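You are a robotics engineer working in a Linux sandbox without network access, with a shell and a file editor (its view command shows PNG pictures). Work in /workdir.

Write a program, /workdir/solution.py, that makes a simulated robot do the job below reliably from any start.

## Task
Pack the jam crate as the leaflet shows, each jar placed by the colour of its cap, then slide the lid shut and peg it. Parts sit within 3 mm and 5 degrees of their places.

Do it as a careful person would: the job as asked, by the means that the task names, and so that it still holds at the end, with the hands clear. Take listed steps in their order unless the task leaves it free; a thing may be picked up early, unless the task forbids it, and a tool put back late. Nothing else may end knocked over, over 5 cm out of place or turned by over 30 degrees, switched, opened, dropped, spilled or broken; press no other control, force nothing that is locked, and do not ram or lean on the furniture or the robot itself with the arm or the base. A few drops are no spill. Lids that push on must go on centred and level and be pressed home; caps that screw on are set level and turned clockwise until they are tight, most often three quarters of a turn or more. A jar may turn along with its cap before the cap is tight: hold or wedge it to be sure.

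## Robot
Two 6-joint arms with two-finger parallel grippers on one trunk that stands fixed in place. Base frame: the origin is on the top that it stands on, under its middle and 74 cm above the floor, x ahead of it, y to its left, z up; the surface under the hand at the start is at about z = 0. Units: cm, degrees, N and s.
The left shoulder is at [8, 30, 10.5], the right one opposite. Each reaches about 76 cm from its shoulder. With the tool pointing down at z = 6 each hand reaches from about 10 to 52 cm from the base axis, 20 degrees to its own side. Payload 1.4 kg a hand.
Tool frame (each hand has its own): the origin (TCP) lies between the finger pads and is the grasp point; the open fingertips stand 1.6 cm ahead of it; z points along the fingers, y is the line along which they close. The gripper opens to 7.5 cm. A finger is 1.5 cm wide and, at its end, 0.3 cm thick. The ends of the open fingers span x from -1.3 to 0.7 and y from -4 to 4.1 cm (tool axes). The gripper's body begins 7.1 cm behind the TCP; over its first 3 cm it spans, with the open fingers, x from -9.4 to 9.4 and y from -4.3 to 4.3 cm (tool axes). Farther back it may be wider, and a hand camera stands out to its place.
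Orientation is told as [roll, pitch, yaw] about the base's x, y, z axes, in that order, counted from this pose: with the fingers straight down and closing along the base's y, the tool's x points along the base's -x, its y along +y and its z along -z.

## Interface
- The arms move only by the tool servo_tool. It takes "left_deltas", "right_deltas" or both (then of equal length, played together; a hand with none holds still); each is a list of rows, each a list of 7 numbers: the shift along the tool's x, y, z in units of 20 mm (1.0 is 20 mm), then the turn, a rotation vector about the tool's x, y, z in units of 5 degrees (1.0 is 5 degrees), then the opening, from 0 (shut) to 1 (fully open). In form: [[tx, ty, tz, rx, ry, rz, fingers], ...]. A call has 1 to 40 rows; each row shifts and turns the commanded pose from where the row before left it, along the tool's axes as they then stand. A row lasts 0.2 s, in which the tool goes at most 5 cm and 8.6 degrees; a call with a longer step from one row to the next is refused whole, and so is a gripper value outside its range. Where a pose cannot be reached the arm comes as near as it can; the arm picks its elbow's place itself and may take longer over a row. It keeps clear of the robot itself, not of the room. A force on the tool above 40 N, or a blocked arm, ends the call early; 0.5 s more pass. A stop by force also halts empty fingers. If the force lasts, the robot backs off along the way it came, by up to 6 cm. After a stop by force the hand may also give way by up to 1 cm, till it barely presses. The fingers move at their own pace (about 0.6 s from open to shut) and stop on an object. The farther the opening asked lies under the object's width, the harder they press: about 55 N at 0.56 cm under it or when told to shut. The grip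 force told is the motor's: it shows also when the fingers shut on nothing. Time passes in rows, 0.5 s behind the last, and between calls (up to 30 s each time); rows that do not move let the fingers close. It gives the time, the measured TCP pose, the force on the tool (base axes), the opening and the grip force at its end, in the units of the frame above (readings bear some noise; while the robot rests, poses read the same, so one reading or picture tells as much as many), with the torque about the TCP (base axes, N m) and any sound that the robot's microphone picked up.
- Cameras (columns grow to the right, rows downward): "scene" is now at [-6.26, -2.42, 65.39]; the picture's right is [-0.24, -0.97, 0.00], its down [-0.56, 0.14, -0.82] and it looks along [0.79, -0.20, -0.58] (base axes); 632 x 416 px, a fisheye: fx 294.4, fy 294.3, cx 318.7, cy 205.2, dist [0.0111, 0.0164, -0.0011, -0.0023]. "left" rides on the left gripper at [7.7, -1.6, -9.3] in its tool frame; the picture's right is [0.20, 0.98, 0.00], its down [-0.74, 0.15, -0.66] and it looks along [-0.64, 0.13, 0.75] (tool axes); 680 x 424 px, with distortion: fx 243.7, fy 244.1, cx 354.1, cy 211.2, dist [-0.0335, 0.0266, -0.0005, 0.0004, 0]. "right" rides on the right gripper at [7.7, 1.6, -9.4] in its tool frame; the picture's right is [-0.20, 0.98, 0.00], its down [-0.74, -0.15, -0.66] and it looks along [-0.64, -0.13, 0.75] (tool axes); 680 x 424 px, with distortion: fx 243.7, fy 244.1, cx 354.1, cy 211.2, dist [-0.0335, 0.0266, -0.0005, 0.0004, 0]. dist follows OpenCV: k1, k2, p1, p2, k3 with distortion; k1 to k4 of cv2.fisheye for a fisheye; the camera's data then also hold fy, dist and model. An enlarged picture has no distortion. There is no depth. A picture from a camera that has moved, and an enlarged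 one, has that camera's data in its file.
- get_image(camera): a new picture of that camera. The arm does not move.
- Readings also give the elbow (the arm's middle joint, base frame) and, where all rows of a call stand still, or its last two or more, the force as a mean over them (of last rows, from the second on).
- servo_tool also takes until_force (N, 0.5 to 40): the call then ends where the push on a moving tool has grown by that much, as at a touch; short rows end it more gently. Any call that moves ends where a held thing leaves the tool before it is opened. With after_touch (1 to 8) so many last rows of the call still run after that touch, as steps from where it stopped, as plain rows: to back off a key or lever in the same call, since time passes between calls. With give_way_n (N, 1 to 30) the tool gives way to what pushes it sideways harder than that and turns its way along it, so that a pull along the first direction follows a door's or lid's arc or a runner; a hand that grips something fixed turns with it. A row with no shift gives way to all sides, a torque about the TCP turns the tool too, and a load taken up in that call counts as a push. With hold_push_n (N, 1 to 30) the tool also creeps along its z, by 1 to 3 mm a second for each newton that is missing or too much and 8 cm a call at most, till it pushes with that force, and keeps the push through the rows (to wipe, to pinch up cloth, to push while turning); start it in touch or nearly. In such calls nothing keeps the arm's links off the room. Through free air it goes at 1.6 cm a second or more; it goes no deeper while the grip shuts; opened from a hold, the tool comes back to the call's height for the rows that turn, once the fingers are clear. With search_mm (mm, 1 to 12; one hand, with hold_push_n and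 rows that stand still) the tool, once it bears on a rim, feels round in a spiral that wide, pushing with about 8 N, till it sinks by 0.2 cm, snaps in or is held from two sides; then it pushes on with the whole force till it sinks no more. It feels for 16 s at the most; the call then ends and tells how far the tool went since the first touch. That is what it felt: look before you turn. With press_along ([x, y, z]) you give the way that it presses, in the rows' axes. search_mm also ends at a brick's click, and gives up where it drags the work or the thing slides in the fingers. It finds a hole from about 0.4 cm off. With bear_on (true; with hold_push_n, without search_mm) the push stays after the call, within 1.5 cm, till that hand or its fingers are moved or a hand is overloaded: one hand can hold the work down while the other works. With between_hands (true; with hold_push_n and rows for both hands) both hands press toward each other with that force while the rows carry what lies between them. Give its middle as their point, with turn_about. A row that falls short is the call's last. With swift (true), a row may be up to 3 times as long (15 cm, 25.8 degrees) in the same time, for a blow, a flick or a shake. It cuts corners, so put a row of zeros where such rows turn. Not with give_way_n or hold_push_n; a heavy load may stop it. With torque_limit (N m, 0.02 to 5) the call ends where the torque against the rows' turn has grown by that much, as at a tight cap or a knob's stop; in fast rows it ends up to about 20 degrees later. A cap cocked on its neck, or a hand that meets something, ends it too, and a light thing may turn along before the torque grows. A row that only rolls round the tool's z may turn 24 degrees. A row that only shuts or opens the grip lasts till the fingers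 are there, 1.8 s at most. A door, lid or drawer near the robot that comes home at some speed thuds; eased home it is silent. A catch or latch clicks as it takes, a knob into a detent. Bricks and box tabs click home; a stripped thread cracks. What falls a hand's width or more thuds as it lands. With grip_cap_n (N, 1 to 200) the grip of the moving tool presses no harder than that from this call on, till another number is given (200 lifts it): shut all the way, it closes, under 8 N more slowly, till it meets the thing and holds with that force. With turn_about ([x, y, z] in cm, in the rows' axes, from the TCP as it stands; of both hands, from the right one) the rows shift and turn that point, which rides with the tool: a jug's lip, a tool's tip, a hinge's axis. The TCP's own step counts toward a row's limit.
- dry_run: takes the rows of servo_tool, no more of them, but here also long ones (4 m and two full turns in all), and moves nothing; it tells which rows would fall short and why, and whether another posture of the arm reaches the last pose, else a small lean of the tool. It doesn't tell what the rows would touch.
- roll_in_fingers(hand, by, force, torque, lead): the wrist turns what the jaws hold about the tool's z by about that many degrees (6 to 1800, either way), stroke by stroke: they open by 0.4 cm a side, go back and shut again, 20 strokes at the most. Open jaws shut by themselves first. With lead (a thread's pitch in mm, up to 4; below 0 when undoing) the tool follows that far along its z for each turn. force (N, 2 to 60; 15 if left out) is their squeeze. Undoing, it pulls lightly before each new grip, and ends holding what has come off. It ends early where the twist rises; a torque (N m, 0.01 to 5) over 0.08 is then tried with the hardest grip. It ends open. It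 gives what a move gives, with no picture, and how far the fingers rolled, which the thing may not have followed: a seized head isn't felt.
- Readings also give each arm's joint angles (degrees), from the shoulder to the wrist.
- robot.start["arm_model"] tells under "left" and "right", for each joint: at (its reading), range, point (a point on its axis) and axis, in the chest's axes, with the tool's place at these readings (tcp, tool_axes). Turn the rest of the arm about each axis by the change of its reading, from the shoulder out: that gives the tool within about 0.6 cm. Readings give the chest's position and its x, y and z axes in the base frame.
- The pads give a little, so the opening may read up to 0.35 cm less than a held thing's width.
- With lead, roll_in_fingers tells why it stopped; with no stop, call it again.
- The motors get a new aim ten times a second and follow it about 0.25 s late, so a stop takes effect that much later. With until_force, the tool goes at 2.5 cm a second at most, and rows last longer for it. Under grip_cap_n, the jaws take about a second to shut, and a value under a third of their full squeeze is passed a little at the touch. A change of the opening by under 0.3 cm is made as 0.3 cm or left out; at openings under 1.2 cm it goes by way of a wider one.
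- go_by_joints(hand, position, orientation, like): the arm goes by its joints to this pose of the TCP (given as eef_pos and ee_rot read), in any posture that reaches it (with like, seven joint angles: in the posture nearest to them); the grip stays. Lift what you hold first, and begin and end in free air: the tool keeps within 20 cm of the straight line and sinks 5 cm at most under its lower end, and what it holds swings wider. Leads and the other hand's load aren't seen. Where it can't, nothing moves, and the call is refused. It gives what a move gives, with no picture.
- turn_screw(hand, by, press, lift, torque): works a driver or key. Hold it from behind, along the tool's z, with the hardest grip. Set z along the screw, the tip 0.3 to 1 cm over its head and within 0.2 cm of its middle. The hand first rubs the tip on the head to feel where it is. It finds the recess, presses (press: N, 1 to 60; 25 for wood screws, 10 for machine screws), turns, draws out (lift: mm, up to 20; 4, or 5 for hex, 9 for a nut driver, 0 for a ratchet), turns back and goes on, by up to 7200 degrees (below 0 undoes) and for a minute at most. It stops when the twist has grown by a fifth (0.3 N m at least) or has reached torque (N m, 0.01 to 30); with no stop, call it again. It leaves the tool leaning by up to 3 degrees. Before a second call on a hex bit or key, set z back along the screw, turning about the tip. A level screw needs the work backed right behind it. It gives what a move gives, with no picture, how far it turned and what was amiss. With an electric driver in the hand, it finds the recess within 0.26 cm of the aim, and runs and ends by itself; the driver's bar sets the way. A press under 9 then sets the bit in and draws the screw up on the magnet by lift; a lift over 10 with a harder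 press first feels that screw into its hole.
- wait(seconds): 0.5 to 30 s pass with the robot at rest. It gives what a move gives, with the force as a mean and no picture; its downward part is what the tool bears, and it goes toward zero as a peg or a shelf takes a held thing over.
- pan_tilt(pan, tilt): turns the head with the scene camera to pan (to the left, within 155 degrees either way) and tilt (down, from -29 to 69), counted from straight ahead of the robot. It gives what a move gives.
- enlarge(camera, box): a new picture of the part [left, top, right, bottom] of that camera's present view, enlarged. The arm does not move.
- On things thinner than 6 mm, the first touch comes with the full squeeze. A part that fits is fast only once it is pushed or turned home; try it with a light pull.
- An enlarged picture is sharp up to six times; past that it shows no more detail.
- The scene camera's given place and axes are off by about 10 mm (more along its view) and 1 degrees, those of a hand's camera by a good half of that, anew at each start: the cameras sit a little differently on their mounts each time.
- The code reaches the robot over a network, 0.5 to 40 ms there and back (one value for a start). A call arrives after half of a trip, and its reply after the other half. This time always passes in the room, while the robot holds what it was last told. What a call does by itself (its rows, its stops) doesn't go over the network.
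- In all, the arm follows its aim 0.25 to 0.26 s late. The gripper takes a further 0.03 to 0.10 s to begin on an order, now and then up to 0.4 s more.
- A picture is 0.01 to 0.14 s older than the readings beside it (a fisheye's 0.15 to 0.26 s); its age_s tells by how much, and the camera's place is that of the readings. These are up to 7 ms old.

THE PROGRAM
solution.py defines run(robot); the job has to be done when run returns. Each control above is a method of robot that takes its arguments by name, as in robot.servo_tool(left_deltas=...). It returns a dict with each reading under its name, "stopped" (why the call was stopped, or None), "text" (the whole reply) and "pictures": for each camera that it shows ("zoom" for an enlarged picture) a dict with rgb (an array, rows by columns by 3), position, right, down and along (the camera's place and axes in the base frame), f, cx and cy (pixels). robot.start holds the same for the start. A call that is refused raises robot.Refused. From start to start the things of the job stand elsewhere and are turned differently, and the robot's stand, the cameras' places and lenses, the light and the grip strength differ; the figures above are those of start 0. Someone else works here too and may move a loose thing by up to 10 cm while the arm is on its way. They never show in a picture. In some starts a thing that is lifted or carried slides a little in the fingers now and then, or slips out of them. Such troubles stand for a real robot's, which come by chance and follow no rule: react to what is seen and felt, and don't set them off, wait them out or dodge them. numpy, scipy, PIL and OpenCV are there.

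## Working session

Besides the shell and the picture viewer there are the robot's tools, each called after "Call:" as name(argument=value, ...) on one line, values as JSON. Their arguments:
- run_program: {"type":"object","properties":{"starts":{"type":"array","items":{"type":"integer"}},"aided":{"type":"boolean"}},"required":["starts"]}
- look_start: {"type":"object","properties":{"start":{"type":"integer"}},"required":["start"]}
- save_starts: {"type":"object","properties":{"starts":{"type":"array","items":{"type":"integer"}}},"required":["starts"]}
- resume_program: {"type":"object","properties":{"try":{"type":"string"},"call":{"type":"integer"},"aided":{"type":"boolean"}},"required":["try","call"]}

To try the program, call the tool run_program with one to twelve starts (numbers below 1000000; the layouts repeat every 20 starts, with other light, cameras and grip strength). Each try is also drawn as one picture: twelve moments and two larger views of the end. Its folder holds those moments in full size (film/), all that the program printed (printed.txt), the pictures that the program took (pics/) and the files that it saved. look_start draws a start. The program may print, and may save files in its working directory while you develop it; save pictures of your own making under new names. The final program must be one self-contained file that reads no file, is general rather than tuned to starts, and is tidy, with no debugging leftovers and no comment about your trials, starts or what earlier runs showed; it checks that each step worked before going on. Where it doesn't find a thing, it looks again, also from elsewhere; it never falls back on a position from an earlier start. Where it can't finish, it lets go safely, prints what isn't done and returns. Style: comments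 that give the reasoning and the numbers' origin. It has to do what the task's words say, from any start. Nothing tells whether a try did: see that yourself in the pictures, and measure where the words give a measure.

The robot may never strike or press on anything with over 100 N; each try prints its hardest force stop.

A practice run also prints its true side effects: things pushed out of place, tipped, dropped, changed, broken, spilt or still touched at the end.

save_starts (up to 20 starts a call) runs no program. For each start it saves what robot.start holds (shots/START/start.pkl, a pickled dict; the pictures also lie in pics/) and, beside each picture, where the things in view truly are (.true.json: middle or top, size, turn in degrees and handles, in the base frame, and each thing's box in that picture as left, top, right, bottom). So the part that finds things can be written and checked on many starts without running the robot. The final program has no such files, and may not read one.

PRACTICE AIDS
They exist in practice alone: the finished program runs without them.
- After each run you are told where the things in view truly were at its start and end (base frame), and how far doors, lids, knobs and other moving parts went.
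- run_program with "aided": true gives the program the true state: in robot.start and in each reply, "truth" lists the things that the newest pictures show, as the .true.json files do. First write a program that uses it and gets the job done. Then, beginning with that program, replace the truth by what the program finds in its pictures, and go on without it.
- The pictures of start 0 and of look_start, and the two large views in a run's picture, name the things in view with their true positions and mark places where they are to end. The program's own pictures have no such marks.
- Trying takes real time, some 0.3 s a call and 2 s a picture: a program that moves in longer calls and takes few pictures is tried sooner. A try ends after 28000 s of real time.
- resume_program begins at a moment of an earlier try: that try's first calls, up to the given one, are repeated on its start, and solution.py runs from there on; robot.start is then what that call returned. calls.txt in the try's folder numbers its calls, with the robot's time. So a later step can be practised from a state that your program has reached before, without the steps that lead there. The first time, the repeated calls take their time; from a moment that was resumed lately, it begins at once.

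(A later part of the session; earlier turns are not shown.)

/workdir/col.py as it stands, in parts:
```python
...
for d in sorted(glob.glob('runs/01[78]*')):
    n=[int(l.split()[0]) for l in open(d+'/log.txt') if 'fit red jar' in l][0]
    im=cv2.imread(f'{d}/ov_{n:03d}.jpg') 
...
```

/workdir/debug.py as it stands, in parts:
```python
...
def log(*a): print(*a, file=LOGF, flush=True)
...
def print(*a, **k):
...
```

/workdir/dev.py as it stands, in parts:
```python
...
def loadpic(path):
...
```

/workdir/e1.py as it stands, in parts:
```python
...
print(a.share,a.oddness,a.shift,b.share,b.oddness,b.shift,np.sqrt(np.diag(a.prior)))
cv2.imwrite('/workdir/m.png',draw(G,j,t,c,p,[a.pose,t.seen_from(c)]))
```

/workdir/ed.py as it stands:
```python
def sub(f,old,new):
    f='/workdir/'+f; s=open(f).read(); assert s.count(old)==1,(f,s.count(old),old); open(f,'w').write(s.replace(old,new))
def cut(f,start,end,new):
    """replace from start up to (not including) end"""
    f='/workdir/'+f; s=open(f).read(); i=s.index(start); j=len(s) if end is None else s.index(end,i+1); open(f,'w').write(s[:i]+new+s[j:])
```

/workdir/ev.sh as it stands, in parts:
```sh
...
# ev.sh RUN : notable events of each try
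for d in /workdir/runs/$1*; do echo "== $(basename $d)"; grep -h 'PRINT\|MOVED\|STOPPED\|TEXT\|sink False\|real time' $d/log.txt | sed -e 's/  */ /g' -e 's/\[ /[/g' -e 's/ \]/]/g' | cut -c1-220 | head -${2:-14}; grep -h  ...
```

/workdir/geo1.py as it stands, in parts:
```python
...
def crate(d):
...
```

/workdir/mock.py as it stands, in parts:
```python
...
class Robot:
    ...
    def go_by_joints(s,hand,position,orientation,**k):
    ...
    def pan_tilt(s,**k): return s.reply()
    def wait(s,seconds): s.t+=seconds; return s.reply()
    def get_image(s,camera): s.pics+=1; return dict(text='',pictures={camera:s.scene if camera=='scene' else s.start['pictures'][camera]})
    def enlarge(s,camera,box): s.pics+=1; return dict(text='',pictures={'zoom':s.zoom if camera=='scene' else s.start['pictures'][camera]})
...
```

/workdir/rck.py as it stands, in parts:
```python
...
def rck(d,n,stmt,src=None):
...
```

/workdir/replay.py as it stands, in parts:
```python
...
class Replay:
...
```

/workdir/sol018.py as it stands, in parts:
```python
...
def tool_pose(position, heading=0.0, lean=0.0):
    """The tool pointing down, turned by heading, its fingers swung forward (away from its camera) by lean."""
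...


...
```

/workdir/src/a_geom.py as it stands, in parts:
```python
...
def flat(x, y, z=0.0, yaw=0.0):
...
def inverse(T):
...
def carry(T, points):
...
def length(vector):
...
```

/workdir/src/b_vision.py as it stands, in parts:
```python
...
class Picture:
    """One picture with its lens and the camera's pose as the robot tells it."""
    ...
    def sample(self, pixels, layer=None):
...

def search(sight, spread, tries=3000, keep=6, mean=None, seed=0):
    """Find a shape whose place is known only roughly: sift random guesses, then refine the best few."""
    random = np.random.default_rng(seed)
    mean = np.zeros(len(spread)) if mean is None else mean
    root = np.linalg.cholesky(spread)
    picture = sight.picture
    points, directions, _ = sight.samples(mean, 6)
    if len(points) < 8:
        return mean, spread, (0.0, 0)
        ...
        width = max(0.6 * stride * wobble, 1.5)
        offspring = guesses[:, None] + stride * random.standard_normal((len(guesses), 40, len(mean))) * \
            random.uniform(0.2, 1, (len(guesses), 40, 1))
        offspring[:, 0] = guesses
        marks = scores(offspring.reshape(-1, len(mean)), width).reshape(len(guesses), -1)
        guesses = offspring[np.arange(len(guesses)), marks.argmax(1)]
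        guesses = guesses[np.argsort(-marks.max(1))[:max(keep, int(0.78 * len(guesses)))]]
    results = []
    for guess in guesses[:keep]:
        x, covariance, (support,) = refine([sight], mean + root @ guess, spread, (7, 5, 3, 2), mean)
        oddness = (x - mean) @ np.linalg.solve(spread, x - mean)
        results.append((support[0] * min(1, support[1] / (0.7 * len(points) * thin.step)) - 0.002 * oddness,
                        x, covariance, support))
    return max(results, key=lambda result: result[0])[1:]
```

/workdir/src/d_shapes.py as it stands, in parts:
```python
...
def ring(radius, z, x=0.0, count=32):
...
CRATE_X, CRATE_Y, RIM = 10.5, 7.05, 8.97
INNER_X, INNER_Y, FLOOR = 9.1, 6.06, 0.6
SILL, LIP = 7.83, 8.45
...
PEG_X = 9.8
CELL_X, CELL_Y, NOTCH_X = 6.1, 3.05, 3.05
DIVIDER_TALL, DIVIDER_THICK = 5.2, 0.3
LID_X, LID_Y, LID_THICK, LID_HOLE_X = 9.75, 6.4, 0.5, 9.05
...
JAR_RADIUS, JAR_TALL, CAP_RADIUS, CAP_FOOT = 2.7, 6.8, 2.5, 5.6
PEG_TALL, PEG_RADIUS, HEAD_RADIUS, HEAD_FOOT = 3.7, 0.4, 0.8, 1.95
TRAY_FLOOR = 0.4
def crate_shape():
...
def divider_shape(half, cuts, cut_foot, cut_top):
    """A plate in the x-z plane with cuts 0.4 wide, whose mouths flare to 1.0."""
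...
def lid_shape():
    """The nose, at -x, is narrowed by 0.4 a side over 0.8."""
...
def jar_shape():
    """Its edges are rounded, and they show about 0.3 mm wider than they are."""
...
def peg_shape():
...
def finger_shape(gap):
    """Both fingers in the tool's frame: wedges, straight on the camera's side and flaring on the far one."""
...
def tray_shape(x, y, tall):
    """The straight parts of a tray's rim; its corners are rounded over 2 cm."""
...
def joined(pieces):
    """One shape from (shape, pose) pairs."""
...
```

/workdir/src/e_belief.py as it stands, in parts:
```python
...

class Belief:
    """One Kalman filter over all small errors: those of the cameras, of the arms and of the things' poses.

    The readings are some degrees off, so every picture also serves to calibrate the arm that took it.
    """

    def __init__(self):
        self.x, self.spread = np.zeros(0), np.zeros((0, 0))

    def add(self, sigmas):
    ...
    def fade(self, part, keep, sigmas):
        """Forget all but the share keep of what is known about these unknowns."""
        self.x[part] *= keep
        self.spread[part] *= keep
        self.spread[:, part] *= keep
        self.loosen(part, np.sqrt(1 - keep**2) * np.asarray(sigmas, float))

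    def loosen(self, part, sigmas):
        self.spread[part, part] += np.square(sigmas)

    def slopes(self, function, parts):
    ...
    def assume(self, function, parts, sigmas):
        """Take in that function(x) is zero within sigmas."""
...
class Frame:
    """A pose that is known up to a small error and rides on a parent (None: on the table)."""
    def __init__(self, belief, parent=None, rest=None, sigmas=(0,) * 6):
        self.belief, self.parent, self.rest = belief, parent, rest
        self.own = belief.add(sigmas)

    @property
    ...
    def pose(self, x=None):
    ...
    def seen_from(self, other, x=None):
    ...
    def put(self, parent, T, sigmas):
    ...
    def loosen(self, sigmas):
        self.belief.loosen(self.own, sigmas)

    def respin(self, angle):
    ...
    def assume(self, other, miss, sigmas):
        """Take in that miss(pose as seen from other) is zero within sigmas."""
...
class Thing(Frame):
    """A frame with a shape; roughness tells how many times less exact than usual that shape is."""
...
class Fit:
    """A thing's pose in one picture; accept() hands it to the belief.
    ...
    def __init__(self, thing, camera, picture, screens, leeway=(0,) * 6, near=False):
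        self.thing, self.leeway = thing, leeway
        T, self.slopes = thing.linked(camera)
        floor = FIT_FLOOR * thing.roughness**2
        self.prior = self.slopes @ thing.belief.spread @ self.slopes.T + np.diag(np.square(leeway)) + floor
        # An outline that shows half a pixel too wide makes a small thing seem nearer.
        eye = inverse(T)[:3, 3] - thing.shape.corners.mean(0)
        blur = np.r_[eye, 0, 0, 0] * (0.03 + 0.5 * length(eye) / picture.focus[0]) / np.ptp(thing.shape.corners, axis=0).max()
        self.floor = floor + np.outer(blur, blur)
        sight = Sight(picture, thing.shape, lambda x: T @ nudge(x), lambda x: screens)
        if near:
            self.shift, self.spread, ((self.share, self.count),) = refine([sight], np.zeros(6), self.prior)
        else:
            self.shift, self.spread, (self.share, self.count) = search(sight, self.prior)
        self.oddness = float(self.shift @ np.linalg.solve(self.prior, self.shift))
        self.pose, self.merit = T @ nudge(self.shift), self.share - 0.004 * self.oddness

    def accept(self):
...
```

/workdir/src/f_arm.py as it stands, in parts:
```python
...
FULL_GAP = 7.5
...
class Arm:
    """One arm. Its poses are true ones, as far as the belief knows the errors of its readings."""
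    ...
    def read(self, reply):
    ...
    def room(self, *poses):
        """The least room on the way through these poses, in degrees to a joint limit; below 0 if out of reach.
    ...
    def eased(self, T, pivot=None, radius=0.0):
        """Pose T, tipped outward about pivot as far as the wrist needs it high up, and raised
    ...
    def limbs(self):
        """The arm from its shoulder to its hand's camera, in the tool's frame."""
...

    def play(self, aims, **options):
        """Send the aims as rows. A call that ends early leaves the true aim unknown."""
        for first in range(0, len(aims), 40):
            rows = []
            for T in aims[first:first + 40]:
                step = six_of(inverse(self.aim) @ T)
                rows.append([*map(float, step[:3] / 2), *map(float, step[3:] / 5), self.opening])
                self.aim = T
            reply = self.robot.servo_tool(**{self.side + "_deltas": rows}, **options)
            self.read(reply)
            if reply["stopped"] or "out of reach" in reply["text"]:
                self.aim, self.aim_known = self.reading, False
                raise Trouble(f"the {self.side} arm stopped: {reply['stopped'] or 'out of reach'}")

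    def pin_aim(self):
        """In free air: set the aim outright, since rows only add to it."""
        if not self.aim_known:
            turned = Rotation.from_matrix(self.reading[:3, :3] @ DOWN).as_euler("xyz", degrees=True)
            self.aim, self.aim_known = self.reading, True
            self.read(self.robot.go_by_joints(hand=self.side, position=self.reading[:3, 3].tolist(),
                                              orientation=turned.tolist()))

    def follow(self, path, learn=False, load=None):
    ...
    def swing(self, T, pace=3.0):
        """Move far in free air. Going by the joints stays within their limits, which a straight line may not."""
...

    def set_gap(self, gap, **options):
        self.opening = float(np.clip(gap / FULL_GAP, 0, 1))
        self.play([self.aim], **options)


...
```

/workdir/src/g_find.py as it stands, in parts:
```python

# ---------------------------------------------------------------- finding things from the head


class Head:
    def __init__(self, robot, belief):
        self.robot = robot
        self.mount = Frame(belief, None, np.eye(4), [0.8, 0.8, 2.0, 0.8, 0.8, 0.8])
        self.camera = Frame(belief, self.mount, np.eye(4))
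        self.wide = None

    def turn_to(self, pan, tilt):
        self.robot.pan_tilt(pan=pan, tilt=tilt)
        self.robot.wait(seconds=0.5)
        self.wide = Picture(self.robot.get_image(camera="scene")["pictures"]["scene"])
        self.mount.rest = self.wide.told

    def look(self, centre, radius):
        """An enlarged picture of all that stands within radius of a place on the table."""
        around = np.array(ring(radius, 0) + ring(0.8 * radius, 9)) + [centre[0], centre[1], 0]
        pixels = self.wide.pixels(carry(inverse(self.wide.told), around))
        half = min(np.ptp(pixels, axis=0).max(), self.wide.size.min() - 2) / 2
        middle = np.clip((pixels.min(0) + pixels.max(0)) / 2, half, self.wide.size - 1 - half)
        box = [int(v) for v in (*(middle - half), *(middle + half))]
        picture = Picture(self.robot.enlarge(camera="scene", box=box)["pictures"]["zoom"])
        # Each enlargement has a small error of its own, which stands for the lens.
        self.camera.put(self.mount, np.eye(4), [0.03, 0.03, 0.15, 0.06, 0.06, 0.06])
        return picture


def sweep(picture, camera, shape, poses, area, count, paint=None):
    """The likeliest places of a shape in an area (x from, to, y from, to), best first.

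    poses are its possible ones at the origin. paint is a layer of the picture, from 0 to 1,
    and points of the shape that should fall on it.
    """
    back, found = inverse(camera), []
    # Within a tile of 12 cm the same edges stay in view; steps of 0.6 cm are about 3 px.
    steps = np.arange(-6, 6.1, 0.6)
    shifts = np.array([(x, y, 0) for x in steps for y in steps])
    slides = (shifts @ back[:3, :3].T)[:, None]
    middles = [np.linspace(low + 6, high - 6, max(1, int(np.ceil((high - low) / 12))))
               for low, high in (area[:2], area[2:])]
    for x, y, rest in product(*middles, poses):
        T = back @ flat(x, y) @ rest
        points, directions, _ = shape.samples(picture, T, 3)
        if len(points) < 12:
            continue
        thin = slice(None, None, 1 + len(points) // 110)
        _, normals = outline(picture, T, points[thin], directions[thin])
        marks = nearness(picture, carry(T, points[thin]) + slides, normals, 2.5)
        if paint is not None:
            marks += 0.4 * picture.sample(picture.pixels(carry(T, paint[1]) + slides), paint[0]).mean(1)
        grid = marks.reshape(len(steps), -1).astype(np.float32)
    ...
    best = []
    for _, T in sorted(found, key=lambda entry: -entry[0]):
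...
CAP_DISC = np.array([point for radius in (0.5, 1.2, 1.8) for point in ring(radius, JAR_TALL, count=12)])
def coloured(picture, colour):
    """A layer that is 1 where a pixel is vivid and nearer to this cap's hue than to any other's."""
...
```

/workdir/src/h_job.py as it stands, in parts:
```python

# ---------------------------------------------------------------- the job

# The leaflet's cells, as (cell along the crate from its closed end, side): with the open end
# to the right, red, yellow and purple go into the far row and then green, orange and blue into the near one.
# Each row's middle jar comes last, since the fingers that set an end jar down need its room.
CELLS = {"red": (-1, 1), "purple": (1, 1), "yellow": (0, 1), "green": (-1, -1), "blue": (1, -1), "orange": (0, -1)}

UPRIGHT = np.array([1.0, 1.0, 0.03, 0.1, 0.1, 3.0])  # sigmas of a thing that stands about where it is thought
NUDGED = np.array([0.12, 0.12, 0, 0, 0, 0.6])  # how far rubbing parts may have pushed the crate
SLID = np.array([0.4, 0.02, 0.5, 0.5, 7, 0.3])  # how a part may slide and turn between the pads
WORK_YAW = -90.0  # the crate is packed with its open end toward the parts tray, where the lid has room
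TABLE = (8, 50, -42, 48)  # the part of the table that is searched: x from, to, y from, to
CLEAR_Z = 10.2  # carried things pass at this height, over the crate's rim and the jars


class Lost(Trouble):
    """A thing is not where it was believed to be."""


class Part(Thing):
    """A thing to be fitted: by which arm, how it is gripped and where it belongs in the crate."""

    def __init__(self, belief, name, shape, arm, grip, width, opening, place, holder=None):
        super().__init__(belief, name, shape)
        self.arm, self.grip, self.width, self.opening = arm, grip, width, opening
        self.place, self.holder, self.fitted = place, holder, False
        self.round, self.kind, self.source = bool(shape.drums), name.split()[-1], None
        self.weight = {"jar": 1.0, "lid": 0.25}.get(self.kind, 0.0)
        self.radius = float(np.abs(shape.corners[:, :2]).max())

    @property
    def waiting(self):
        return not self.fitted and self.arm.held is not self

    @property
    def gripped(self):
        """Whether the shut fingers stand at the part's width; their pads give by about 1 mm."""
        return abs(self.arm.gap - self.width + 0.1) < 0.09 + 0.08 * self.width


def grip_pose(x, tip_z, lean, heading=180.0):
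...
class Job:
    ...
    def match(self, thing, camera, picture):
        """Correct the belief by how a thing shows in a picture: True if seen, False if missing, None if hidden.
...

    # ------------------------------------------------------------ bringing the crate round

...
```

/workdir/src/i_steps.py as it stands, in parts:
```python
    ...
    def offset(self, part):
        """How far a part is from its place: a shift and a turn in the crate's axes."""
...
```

```bash
cd /workdir && for d in runs/019*; do grep -h PROBE $d/log.txt | tail -1 | sed -e 's/  */ /g' -e 's/\[ /[/g' -e 's/ \]/]/g' -e 's/.*PROBE jars crate//' | cut -d'|' -f2-; done; cat > /tmp/q.py <<'E'
import sys; sys.path.insert(0,'/workdir')
from rck import *
import re,json
np.set_printoptions(precision=2,suppress=True,linewidth=200)
E=[]
for d in sorted(glob.glob('/workdir/runs/019*')):
    L=open(d+'/log.txt').read()
    n=int(re.findall(r'(\d+) t=\d+ > pick lid',L)[0]); m=int(re.findall(r'(\d+) t=\d+ > view_crate right',L)[-1])
    out,G,j=rck(d,n,'pass'); r=Replay(d)
    k=[i for i in range(m,n) if r.R[i][0]=='enlarge'][0]
    pic=G['Picture'](loadpic(r.P[k])); j.head.camera.put(j.head.mount,np.eye(4),[0.03,0.03,0.15,0.06,0.06,0.06])
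    tr=r.R[k][1]['truth']; G['SPY'].last_truth=tr
    c,_=G['true_of'](j.crate); C=G['flat'](*c['centre'][:2],0,c['yaw'])
    for jar in j.jars: jar.put(j.crate,jar.place,[.2,.2,.03,.1,.1,.01])
    j.crate.loosen([.3,.3,0,0,0,1])
    res=[j.match(t,j.head.camera,pic) for t in [j.crate]+j.jars]
    row=[]
    for jar in j.jars:
        t,_=G['true_of'](jar); tv=(G['carry'](G['inverse'](C),t['centre'])-jar.place[:3,3])[:2]; row.append(j.offset(jar)[:2]-tv)
    E.append(row); print(d[-2:],''.join('-TF'[0 if x is None else 1 if x else 2] for x in res),*row)
print(np.mean(E,0),np.std(E,0))
E
timeout 500 python3 /tmp/q.py
```

```text
 red [-0.1 -0.05] | pur [-0.1 0.05] | yel [0. 0.05] | gre [-0.1 -0.05] | blu [-0.1 0.15] | ora [0.1 0.15] | fir [-0.05 0.] yaw -1.0 | sec [-0.05 0.] yaw 0.0
 red [-0.11 0.04] | pur [-0.1 -0.04] | yel [-0.01 0.05] | gre [-0.1 0.03] | blu [0. 0.16] | ora [-0. 0.25] | fir [-0.16 0.09] yaw 0.0 | sec [-0.05 0.] yaw 0.0
 red [0. 0.05] | pur [-0.1 -0.15] | yel [0.1 -0.05] | gre [-0.1 -0.05] | blu [-0.1 0.25] | ora [0. 0.15] | fir [-0.15 0.] yaw -1.0 | sec [-0.05 0.] yaw 0.0
 red [-0.05 -0.06] | pur [-0.16 0.15] | yel [-0.15 -0.05] | gre [-0.05 0.14] | blu [-0.05 -0.04] | ora [-0.05 0.05] | fir [-0.05 -0.05] yaw 0.0 | sec [-0.05 -0.05] yaw 0.0
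 red [-0.1 -0.13] | pur [0.01 0.04] | yel [-0.09 0.06] | gre [-0.01 -0.04] | blu [0.1 0.03] | ora [0.19 -0.06] | fir [0.05 0.] yaw 3.0 | sec [-0.04 0.1] yaw -1.0
 red [0. -0.05] | pur [0. 0.05] | yel [0.1 -0.05] | gre [0. 0.05] | blu [0. 0.05] | ora [0. 0.05] | fir [-0.05 0.] yaw 0.0 | sec [-0.05 0.1] yaw 0.0
 red [-0.05 0.06] | pur [-0.05 -0.06] | yel [-0.05 -0.05] | gre [-0.15 0.06] | blu [-0.05 -0.06] | ora [-0.15 0.05] | fir [-0.15 -0.04] yaw -1.0 | sec [-0.05 -0.05] yaw 1.0
 red [-0.19 0.07] | pur [-0.19 0.05] | yel [-0.1 -0.04] | gre [-0.11 -0.04] | blu [-0.1 0.14] | ora [-0.1 0.25] | fir [-0.15 0.01] yaw 1.0 | sec [-0.05 -0.] yaw -1.0
 red [0. -0.05] | pur [0. -0.05] | yel [0.1 0.05] | gre [0. -0.05] | blu [0. 0.25] | ora [0.1 0.05] | fir [-0.05 0.] yaw 0.0 | sec [0.05 0.] yaw 1.0
 red [-0.25 -0.06] | pur [-0.15 0.05] | yel [-0.05 0.05] | gre [-0.15 0.04] | blu [-0.15 0.35] | ora [-0.15 -0.05] | fir [-0.05 0.05] yaw -2.0 | sec [-0.05 0.05] yaw 1.0
 red [-0.06 0.14] | pur [-0.16 0.25] | yel [0.05 0.05] | gre [-0.05 0.04] | blu [-0.05 0.16] | ora [-0.05 0.25] | fir [-0.05 0.05] yaw 0.0 | sec [-0.05 -0.05] yaw 0.0
 red [-0.05 -0.16] | pur [-0.06 0.16] | yel [0.05 0.05] | gre [-0.05 0.04] | blu [-0.05 0.36] | ora [-0.05 0.05] | fir [-0.05 -0.05] yaw 0.0 | sec [0.05 0.05] yaw 1.0
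20 TT-TTTT [0.03 0.04] [ 0.1  -0.05] [0.01 0.01] [0.04 0.04] [ 0.05 -0.02] [-0.04 -0.05]
23 TT-TTTT [0.03 0.  ] [0.1  0.04] [ 0.07 -0.01] [0.03 0.02] [-0.02 -0.04] [-0.   -0.06]
24 TT-TTTT [ 0.   -0.02] [0.1  0.15] [0.02 0.04] [ 0.04 -0.03] [ 0.03 -0.07] [-0.01 -0.06]
31 TT-TTTT [0.01 0.  ] [ 0.16 -0.15] [ 0.1  -0.04] [ 0.07 -0.  ] [ 0.04 -0.06] [ 0.06 -0.04]
32 TT-TTTT [-0.04  0.09] [-0.01 -0.04] [ 0.01 -0.01] [-0.03  0.06] [-0.03  0.04] [-0.08  0.03]
33 TT-TTTT [0.02 0.02] [-0.   -0.05] [-0.03 -0.02] [-0.02 -0.  ] [ 0.01 -0.  ] [-0.04  0.  ]
34 TTTTTTT [ 0.03 -0.09] [0.02 0.05] [0.   0.03] [0.09 0.04] [0.06 0.09] [0.09 0.05]
35 TT-TTTT [ 0.07 -0.01] [ 0.19 -0.05] [0.02 0.01] [ 0.05 -0.02] [ 0.04 -0.05] [ 0.06 -0.07]
36 TT-TTTT [-0.01  0.02] [-0.    0.05] [-0.06  0.05] [-0.06  0.07] [-0.01  0.01] [-0.07  0.  ]
37 TT-TTTT [ 0.07 -0.03] [ 0.15 -0.05] [ 0.06 -0.04] [0.08 0.  ] [ 0.07 -0.1 ] [0.01 0.01]
38 TT-TTTT [-0.05 -0.07] [ 0.16 -0.25] [-0.07 -0.03] [-0.04 -0.03] [0.05 0.03] [ 0.03 -0.04]
39 TT-TTTT [-0.    0.06] [ 0.06 -0.16] [-0.02 -0.04] [-0.08  0.02] [-0.09 -0.06] [-0.03 -0.02]
[[ 0.01  0.  ]
 [ 0.08 -0.04]
 [ 0.01 -0.01]
 [ 0.01  0.01]
 [ 0.02 -0.02]
 [-0.   -0.02]] [[0.03 0.05]
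 [0.07 0.1 ]
 [0.05 0.03]
 [0.06 0.03]
 [0.05 0.05]
 [0.05 0.04]]
```

```bash
cd /workdir && cp -r src src_019 && python3 - <<'E'
from ed import *
# ---- vision
sub('src/b_vision.py',"    for guess in guesses[:keep]:\n","    for guess in [np.zeros(len(mean)), *guesses[:keep]]:\n")
sub('src/b_vision.py',"def search(sight, spread, tries=3000, keep=6,","def search(sight, spread, tries=3000, keep=5,")
# ---- belief
sub('src/e_belief.py','''class Belief:
''','''def scatter(sigmas, pivot):
    """The covariance of a small shift and a small turn about a pivot."""
    lever = np.eye(6)
    lever[:3, 3:] = np.radians(np.cross(pivot, np.eye(3))).T
    return (lever * np.square(sigmas)) @ lever.T


class Belief:
''')
sub('src/e_belief.py','''        self.loosen(part, np.sqrt(1 - keep**2) * np.asarray(sigmas, float))

    def loosen(self, part, sigmas):
        self.spread[part, part] += np.square(sigmas)
''','''        self.spread[part, part] += (1 - keep**2) * np.square(sigmas)
''')
sub('src/e_belief.py','''        self.own = belief.add(sigmas)
''','''        self.own, self.pivot = belief.add(sigmas), np.zeros(3)
''')
sub('src/e_belief.py','''        self.belief.loosen(self.own, sigmas)
''','''        self.belief.spread[np.ix_(self.own, self.own)] += scatter(sigmas, self.pivot)
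''')
sub('src/e_belief.py',"np.diag(np.square(leeway)) + floor","scatter(leeway, thing.pivot) + floor")
# ---- arm
sub('src/f_arm.py','''            self.aim, self.aim_known = self.reading, True
            self.read(self.robot.go_by_joints(hand=self.side, position=self.reading[:3, 3].tolist(),
                                              orientation=turned.tolist()))
''','''            reply = self.robot.go_by_joints(hand=self.side, position=self.reading[:3, 3].tolist(),
                                            orientation=turned.tolist())
            self.aim, self.aim_known = self.reading, True
            self.read(reply)
''')
sub('src/f_arm.py','''    def set_gap(self, gap, **options):
        self.opening = float(np.clip(gap / FULL_GAP, 0, 1))
        self.play([self.aim], **options)
''','''    def set_gap(self, gap):
        self.opening = float(np.clip(gap / FULL_GAP, 0, 1))
        self.play([self.aim])
''')
sub('src/f_arm.py',"def play(self, aims, **options):","def play(self, aims):")
sub('src/f_arm.py','''{self.side + "_deltas": rows}, **options)''','''{self.side + "_deltas": rows})''')
# ---- lookouts
cut('src/g_find.py','# ----','def sweep','''# ---------------------------------------------------------------- finding things


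class Lookout:
    """A camera at rest, which gives an overview and enlarged pictures of places on the table."""

    def __init__(self, robot, name, camera):
        self.robot, self.name, self.camera = robot, name, camera
        self.wide = Picture(robot.get_image(camera=name)["pictures"][name])

    def overview(self):
        return self.wide

    def look(self, centre, radius):
        """An enlarged picture of all that stands within radius of a place on the table."""
        around = np.array(ring(radius, 0) + ring(0.8 * radius, RIM)) + [centre[0], centre[1], 0]
        pixels = self.wide.pixels(carry(inverse(self.camera.pose()), around))
        half = np.clip(np.ptp(pixels, axis=0).max(), 30, self.wide.size.min() - 2) / 2
        middle = np.clip((pixels.min(0) + pixels.max(0)) / 2, half, self.wide.size - 1 - half)
        box = [int(v) for v in (*(middle - half), *(middle + half))]
        return Picture(self.robot.enlarge(camera=self.name, box=box)["pictures"]["zoom"])


class Head(Lookout):
    """The head stays turned to the middle of the table, where one fisheye picture covers all of the work."""

    def __init__(self, robot, belief):
        robot.pan_tilt(pan=0, tilt=58)
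        robot.wait(seconds=0.5)
        super().__init__(robot, "scene", Frame(belief))
        self.mount = Frame(belief, None, self.wide.told, [0.8, 0.8, 2.0, 0.8, 0.8, 0.8])
        self.camera.put(self.mount, np.eye(4), (0,) * 6)

    def overview(self):
        return self.look((32, 0), 45)

    def look(self, centre, radius):
        # Each enlargement has a small error of its own, which stands for the lens.
        self.camera.put(self.mount, np.eye(4), [0.03, 0.03, 0.15, 0.06, 0.06, 0.06])
        return super().look(centre, radius)


''')
sub('src/g_find.py',"    # Within a tile of 12 cm the same edges stay in view; steps of 0.6 cm are about 3 px.","    # Within a tile of 12 cm the same edges stay in view; an edge counts as met within about a step.")
sub('src/g_find.py',"normals, 2.5)","normals, 0.5 * picture.focus[0] / T[2, 3])")

# ---- job
cut('src/h_job.py','# ---------------------------------------------------------------- the job','    # ------------------------------------------------------------ bringing the crate round','''# ---------------------------------------------------------------- the job

# The leaflet's cells, as (cell along the crate from its closed end, side): with the open end
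# to the right, red, yellow and purple go into the far row and then green, orange and blue into the near one.
# Each row's middle jar comes last, since the fingers that set an end jar down need its room.
CELLS = {"red": (-1, 1), "purple": (1, 1), "yellow": (0, 1), "green": (-1, -1), "blue": (1, -1), "orange": (0, -1)}

# Sigmas of poses: three shifts, three turns.
UPRIGHT = np.array([1.0, 1.0, 0.03, 0.1, 0.1, 3.0])  # a thing that stands about where it is thought
NUDGED = np.array([0.12, 0.12, 0, 0, 0, 0.6])  # how far rubbing parts may have pushed the crate
IN_HOLDER = [0.15, 0.15, 0.03, 0.5, 0.1, 0.6]  # a part in its holder on the tray
CREPT = [0.03, 0.01, 0.05, 0.15, 0.4, 0.05]  # how a held part may shift between two looks
PLAY = {"divider": [0.12, 0.12, 0.1, 0.5, 0.3, 1.5], "jar": [0.2, 0.2, 0.03, 0.1, 0.1, 0.01],  # a part in its place
        "lid": [0.3, 0.08, 0.05, 0.2, 0.2, 0.3], "peg": [0.06, 0.06, 0.3, 1.0, 1.0, 0.01]}

WORK_YAW = -90.0  # the crate is packed with its open end toward the parts tray, where the lid has room
TABLE = (8, 50, -42, 48)  # the part of the table that is searched: x from, to, y from, to
CLEAR_Z = 10.2  # carried things pass at this height, over the crate's rim and the jars


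class Lost(Trouble):
    """A thing is not where it was believed to be."""


def grip_pose(x, tip_z, lean, heading=180.0):
    """The tool in a thing's frame, with the middle of its fingertips at x and tip_z."""
    return tool_pose((x, 0, tip_z), heading, lean) @ pose((-0.15, 0, -1.6))


class Part(Thing):
    """A thing to be fitted: by which arm, how it is gripped and where it belongs in the crate."""

    def __init__(self, belief, name, shape, arm, grip, width, opening, place, holder=None):
        super().__init__(belief, name, shape)
        self.arm, self.grip, self.width, self.opening = arm, grip, width, opening
        self.place, self.holder, self.fitted, self.source = place, holder, False, None
        self.round, self.kind = bool(shape.drums), name.split()[-1]
        self.weight = {"jar": 1.0, "lid": 0.25}.get(self.kind, 0.0)
        self.radius = float(np.abs(shape.corners[:, :2]).max())
        # A part slides downward and turns about the pads; it turns less if it hangs right under them.
        self.pivot = carry(grip, (0, 0, 1.0))
        self.slide = [0.08, 0.02, 0.5, 0.4, 2.0 if self.round else 5.0, 0.1]

    @property
    def waiting(self):
        return not self.fitted and self.arm.held is not self

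    @property
    def gripped(self):
        """Whether the shut fingers stand at the part's width; their pads give by about 1 mm."""
        return abs(self.arm.gap - self.width + 0.1) < 0.09 + 0.08 * self.width


class Jar(Part):
    """A jar is held by its cap, since its cell leaves no room for fingers beside the glass."""

    def __init__(self, belief, colour, arms):
        super().__init__(belief, f"{colour} jar", jar_shape(), arms[0], grip_pose(0, JAR_TALL - 1.1, 0), 2 * CAP_RADIUS,
                         None, None)
        self.colour, self.arms = colour, arms
        self.plan_grip(inside=False)

    def plan_grip(self, inside):
        """Upright fingers across the cell's diagonal, their flaring sides toward the crate's middle, fit
        beside walls and neighbours. Coming from the tray, the left hand reaches over the rim like that only at the
        closed end; farther on it has to lean, and closes along the crate."""
        along, side = CELLS[self.colour]
        if inside or along < 0:
            depth, lean, heading = 1.1, 0, side * (-135 if along > 0 else -45)
        else:
            depth, lean, heading = 0.9 if along > 0 else 1.1, 20, 90
        self.arm = self.arms[inside and along > 0]
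        self.grip = grip_pose(0, JAR_TALL - depth, lean, 0)
        self.opening = self.width + (0.65 if inside else 1.6)
        self.place = flat(along * CELL_X, side * CELL_Y, FLOOR, heading)
        # Round a middle jar leaning fingers open till their backs, 0.45 thick, have its neighbours in their places.
        self.release = 2 * (CELL_X - CAP_RADIUS - 0.45) if lean and not along else self.width + 0.35


class Job:
    def __init__(self, robot):
        self.robot = robot
        belief = self.belief = Belief()
        self.head = Head(robot, belief)
        self.right, self.left = right, left = Arm(robot, belief, "right"), Arm(robot, belief, "left")
        self.crate = Thing(belief, "crate", crate_shape())
        self.parts_tray = Thing(belief, "parts tray", tray_shape(14, 13.5, 2.2), 8)
        self.jar_tray = Thing(belief, "jar tray", tray_shape(9, 13.5, 1.6), 8)
        self.long = Part(belief, "long divider", divider_shape(9, (-NOTCH_X, NOTCH_X), 2.6, DIVIDER_TALL), right,
                         grip_pose(0, DIVIDER_TALL - 2.0, 15), DIVIDER_THICK, 2.4,
                         flat(0, 0, FLOOR), flat(0, 10.5, TRAY_FLOOR))
        # A short divider is gripped off its middle, where the long one will cross it.
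        self.shorts = [Part(belief, f"{n} short divider", divider_shape(5.95, (0,), 0, 2.6), right,
                            grip_pose(2.1, DIVIDER_TALL - 1.8, 20), DIVIDER_THICK, 2.0,
                            flat(side * NOTCH_X, 0, FLOOR, -90), flat(side * 6.8, 5.0, TRAY_FLOOR))
                       for n, side in (("first", -1), ("second", 1))]
        self.jars = [Jar(belief, colour, (left, right)) for colour in CELLS]
        self.lid = Part(belief, "lid", lid_shape(), right, grip_pose(1.8, LID_THICK + 0.45, 15), 1.56, 4.0,
                        flat(CRATE_X - LID_X, 0, SILL + 0.02), flat(-2.2, -5.5, 1.8))
        self.peg = Part(belief, "peg", peg_shape(), right, grip_pose(0, PEG_TALL - 1.25, 15), 2 * HEAD_RADIUS, 4.0,
                        flat(PEG_X, 0, SILL + LID_THICK - HEAD_FOOT), flat(10.8, -6.0, TRAY_FLOOR))
        self.steps = [[self.long, *self.shorts], self.jars, [self.lid], [self.peg]]
        self.parts = sum(self.steps, [])
        self.things = [self.crate, self.parts_tray, self.jar_tray, *self.parts]
        self.working = None
        # The open fingers show how each camera sits on its mount.
        for arm in (right, left):
            arm.fingers.shape = finger_shape(arm.gap)
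            fit = self.fit(arm.fingers, arm.camera, Picture(robot.start["pictures"][arm.side]))
            if fit.share > 0.6:
                fit.accept()

    # ------------------------------------------------------------ looking

    def screens(self, camera, thing):
        """All that may stand between a camera and a thing."""
        screens = [(t.shape, t.seen_from(camera), 0.03) for t in self.things if t is not thing and t.known]
        for arm in (self.right, self.left):
            hand = arm.fingers.seen_from(camera)
            if thing is not arm.fingers:
                screens.append((finger_shape(arm.gap), hand, 0.1))
            if camera is not arm.camera:
                screens.append((arm.limbs(), hand, 0.0))
        return screens

    def fit(self, thing, camera, picture, leeway=(0,) * 6):
        return Fit(thing, camera, picture, self.screens(camera, thing), leeway)

    def match(self, thing, camera, picture):
        """Correct the belief by how a thing shows in a picture: True if seen, False if missing, None if unclear.

        Clutter alone gives a share of about 0.5, the thing itself 0.7 to 1. That a thing has moved is
        believed only where nothing else can pass for it: in the fingers, or if it is the crate.
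        """
        fit = self.fit(thing, camera, picture)
        if fit.count < 12:
            return None
        if fit.share < 0.9 or fit.oddness > 15:
            if thing.parent is camera.parent or thing is self.crate and fit.count > 150:
                moved = self.fit(thing, camera, picture, 6 * NUDGED if thing is self.crate else thing.slide)
                if moved.count > 0.7 * fit.count and moved.merit > max(fit.merit + 0.05, 0.7):
                    fit = moved
        if fit.share < (0.74 if thing is self.crate else 0.65):
            return False if fit.count > 60 else None
        if fit.oddness > 40:
            return None
        fit.accept()
        return True

    def see(self, arm, *needed, aids=()):
        """Take a picture with a hand's camera; aids are further things that help to place that camera."""
        picture = arm.look()
        for thing in aids:
            self.match(thing, arm.camera, picture)
        for thing in needed:
            if not self.match(thing, arm.camera, picture):
                raise Lost(f"the {thing.name} is not where it should be")
        return picture

    def close_up(self, eye, *things, margin=1.5):
        corners = np.vstack([carry(thing.pose(), thing.shape.corners) for thing in things])[:, :2]
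        centre = (corners.min(0) + corners.max(0)) / 2
        return eye.look(centre, margin + max(np.linalg.norm(corners - centre, axis=1).max(), 5))

    def oversee(self, *things):
        """A second view from the head, which sees lengths that the hand's camera sees end-on."""
        picture = self.close_up(self.head, *things)
        return [self.cap_fits(thing, self.head.camera, picture) and self.match(thing, self.head.camera, picture)
                for thing in things]

    def cap_fits(self, thing, camera, picture):
        """Whether the place where a jar's cap should show has that cap's colour; other things always pass."""
        if thing not in self.jars:
            return True
        pixels = picture.pixels(carry(thing.seen_from(camera), CAP_DISC))
        return bool(picture.sample(pixels[None], coloured(picture, thing.colour)).mean() > 0.4)

    def park(self, arm):
        goal = arm.eased(tool_pose((25, 39 if arm is self.left else -39, 17), 0, 10))
        if length((goal - arm.pose())[:3, 3]) > 3:
            arm.swing(goal)

    # ------------------------------------------------------------ searching

    def survey(self):
        """With both hands out of the way, make sure where the crate and all loose parts are."""
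        self.park(self.right)
        self.park(self.left)
        self.working = None
        self.seek(self.crate, self.find_crate)
        for part in self.parts:
            if part.waiting:
                self.seek(part, *([self.find_jar] if part in self.jars else [self.find_in_holder, self.find_loose]))
        # The jars are sought before their tray, since they hide much of its rim.
        if not self.jar_tray.known:
            self.seek(self.jar_tray, self.find_jar_tray)
        for jar in self.jars:
            if jar.waiting and jar.parent is None:
                on_tray = all(np.abs(jar.seen_from(self.jar_tray)[:2, 3]) < self.jar_tray.shape.corners.max(0)[:2])
                jar.assume(None, lambda T: [T[2, 3] - TRAY_FLOOR * on_tray], [0.05])

    def seek(self, thing, *finders):
        """If a thing is not where it was last seen, search from the head, then from each hand in two directions."""
        if thing.known and self.oversee(thing)[0]:
            return
        views = [(None, 0), (self.right, 10), (self.left, -10), (self.right, 65), (self.left, -65)]
        for finder, (arm, heading) in product(finders, views):
            thing.rest = None
            if arm is None or arm.held is None:
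                eye = self.head if arm is None else self.peer(arm, heading)
                found = self.find_in_crate(thing, eye) or finder(thing, eye)
                if arm is not None:
                    self.park(arm)
                if found:
                    return
        thing.rest = None
        raise Lost(f"the {thing.name} is not to be seen")

    def peer(self, arm, heading):
        """Use a hand's camera as a lookout; the large things that are known tell where it stands."""
        arm.opening = 1.0
        arm.swing(arm.eased(flat(*arm.chain.foot, 0, heading) @ tool_pose((18, 0, 19), 0, 10)))
        eye = Lookout(self.robot, arm.side, arm.camera)
        for thing in (self.crate, self.lid):
            if thing.known:
                self.match(thing, eye.camera, eye.overview())
        return eye

    def choose(self, thing, eye, picture, parent, poses, sigmas):
        """Put a thing at that one of some poses from which it fits a picture best."""
        def merit(T):
            thing.put(parent, T, sigmas)
            fit = self.fit(thing, eye.camera, picture)
            return fit.merit * (fit.count > 30)
        thing.put(parent, max(poses, key=merit), sigmas)

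    def locate(self, thing, eye, picture, least=0.7):
        """Like match, for a thing whose place was only guessed; so the picture says nothing of the camera's."""
        fit = self.fit(thing, eye.camera, picture)
        if fit.count < 30 or fit.share < least:
            thing.rest = None
            return False
        thing.loosen([30, 30, 0, 0, 0, 0 if thing.shape.drums else 60])
        fit.accept()
        return True

    def find(self, thing, eye, area, sigmas=UPRIGHT, height=0.0, least=0.7):
        """Search an area for a thing that stands flat, then make sure in a close picture which way round it is."""
        overview = eye.overview()
        poses = sweep(overview, eye.camera.pose(), thing.shape, [flat(0, 0, height, yaw) for yaw in range(0, 360, 5)], area, 4)
        if not poses:
            return False
        self.choose(thing, eye, overview, None, poses, sigmas)
        picture = self.close_up(eye, thing, margin=3)
        self.choose(thing, eye, picture, None, [thing.rest, thing.rest @ flat(0, 0, 0, 180)], sigmas)
        return self.locate(thing, eye, picture, least)

    def find_crate(self, crate, eye):
        """It is usually between the trays."""
        return any(self.find(crate, eye, area, least=0.75) for area in ((14, 46, -16, 20), TABLE))

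    def find_jar_tray(self, tray, eye):
        x, y = np.median([jar.pose()[:2, 3] for jar in self.jars], axis=0)
        return self.find(tray, eye, (x - 6, x + 6, y - 6, y + 6), least=0.6)

    def find_in_crate(self, part, eye):
        """A part that the hand has had may be in its place; the lid may be anywhere along its grooves."""
        if part not in self.parts or part.source is None:
            return False
        depths = np.arange(0, 18, 1.0) if part is self.lid else [0]
        picture = self.close_up(eye, self.crate, margin=1.5 + max(depths) / 2)
        self.choose(part, eye, picture, self.crate, [flat(out, 0) @ part.place for out in depths], PLAY[part.kind])
        if self.cap_fits(part, eye.camera, picture) and self.fit(part, eye.camera, picture).share > 0.75:
            return self.match(part, eye.camera, picture)
        part.rest = None
        return False

    def find_in_holder(self, part, eye):
        """The dividers, the lid and the peg stand in holders on their tray, which is sought together with them."""
        tray, rim = self.parts_tray, self.parts_tray.shape
        kit = [other for other in self.parts if other.holder is not None and other.waiting
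               and (other is part or other.parent is tray or not other.known)]
        for area in (None, (20, 44, -40, -10)):
            if area is not None and eye is self.head or not tray.known:
                tray.rest, tray.shape = None, joined([(rim, np.eye(4))] + [(other.shape, other.holder) for other in kit])
                self.find(tray, eye, area or TABLE, least=0.6)
                tray.shape = rim
            if tray.known:
                for other in kit:
                    other.put(tray, other.holder, IN_HOLDER)
                picture = self.close_up(eye, tray)
                if [self.match(other, eye.camera, picture) for other in kit][kit.index(part)]:
                    return True
        return False

    def find_loose(self, part, eye):
        """A lid that lies about, perhaps on the edge of something, can be taken by its handle."""
        return part is self.lid and self.find(part, eye, TABLE, [1, 1, 0.8, 4, 4, 3], 1.0, 0.75)

    def find_jar(self, jar, eye):
        """Find a jar anywhere on the table by its outline and its cap's colour."""
        overview = eye.overview()
        paint = coloured(overview, jar.colour), CAP_DISC
        for T in sweep(overview, eye.camera.pose(), jar.shape, [flat(0, 0, TRAY_FLOOR / 2)], TABLE, 3, paint):
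            jar.put(None, T, [0.8, 0.8, TRAY_FLOOR / 2, 0.1, 0.1, 0.01])
            picture = self.close_up(eye, jar, margin=4)
            if self.cap_fits(jar, eye.camera, picture) and self.locate(jar, eye, picture):
                return True
        return False

''')
E
```

```text
(no output)
```

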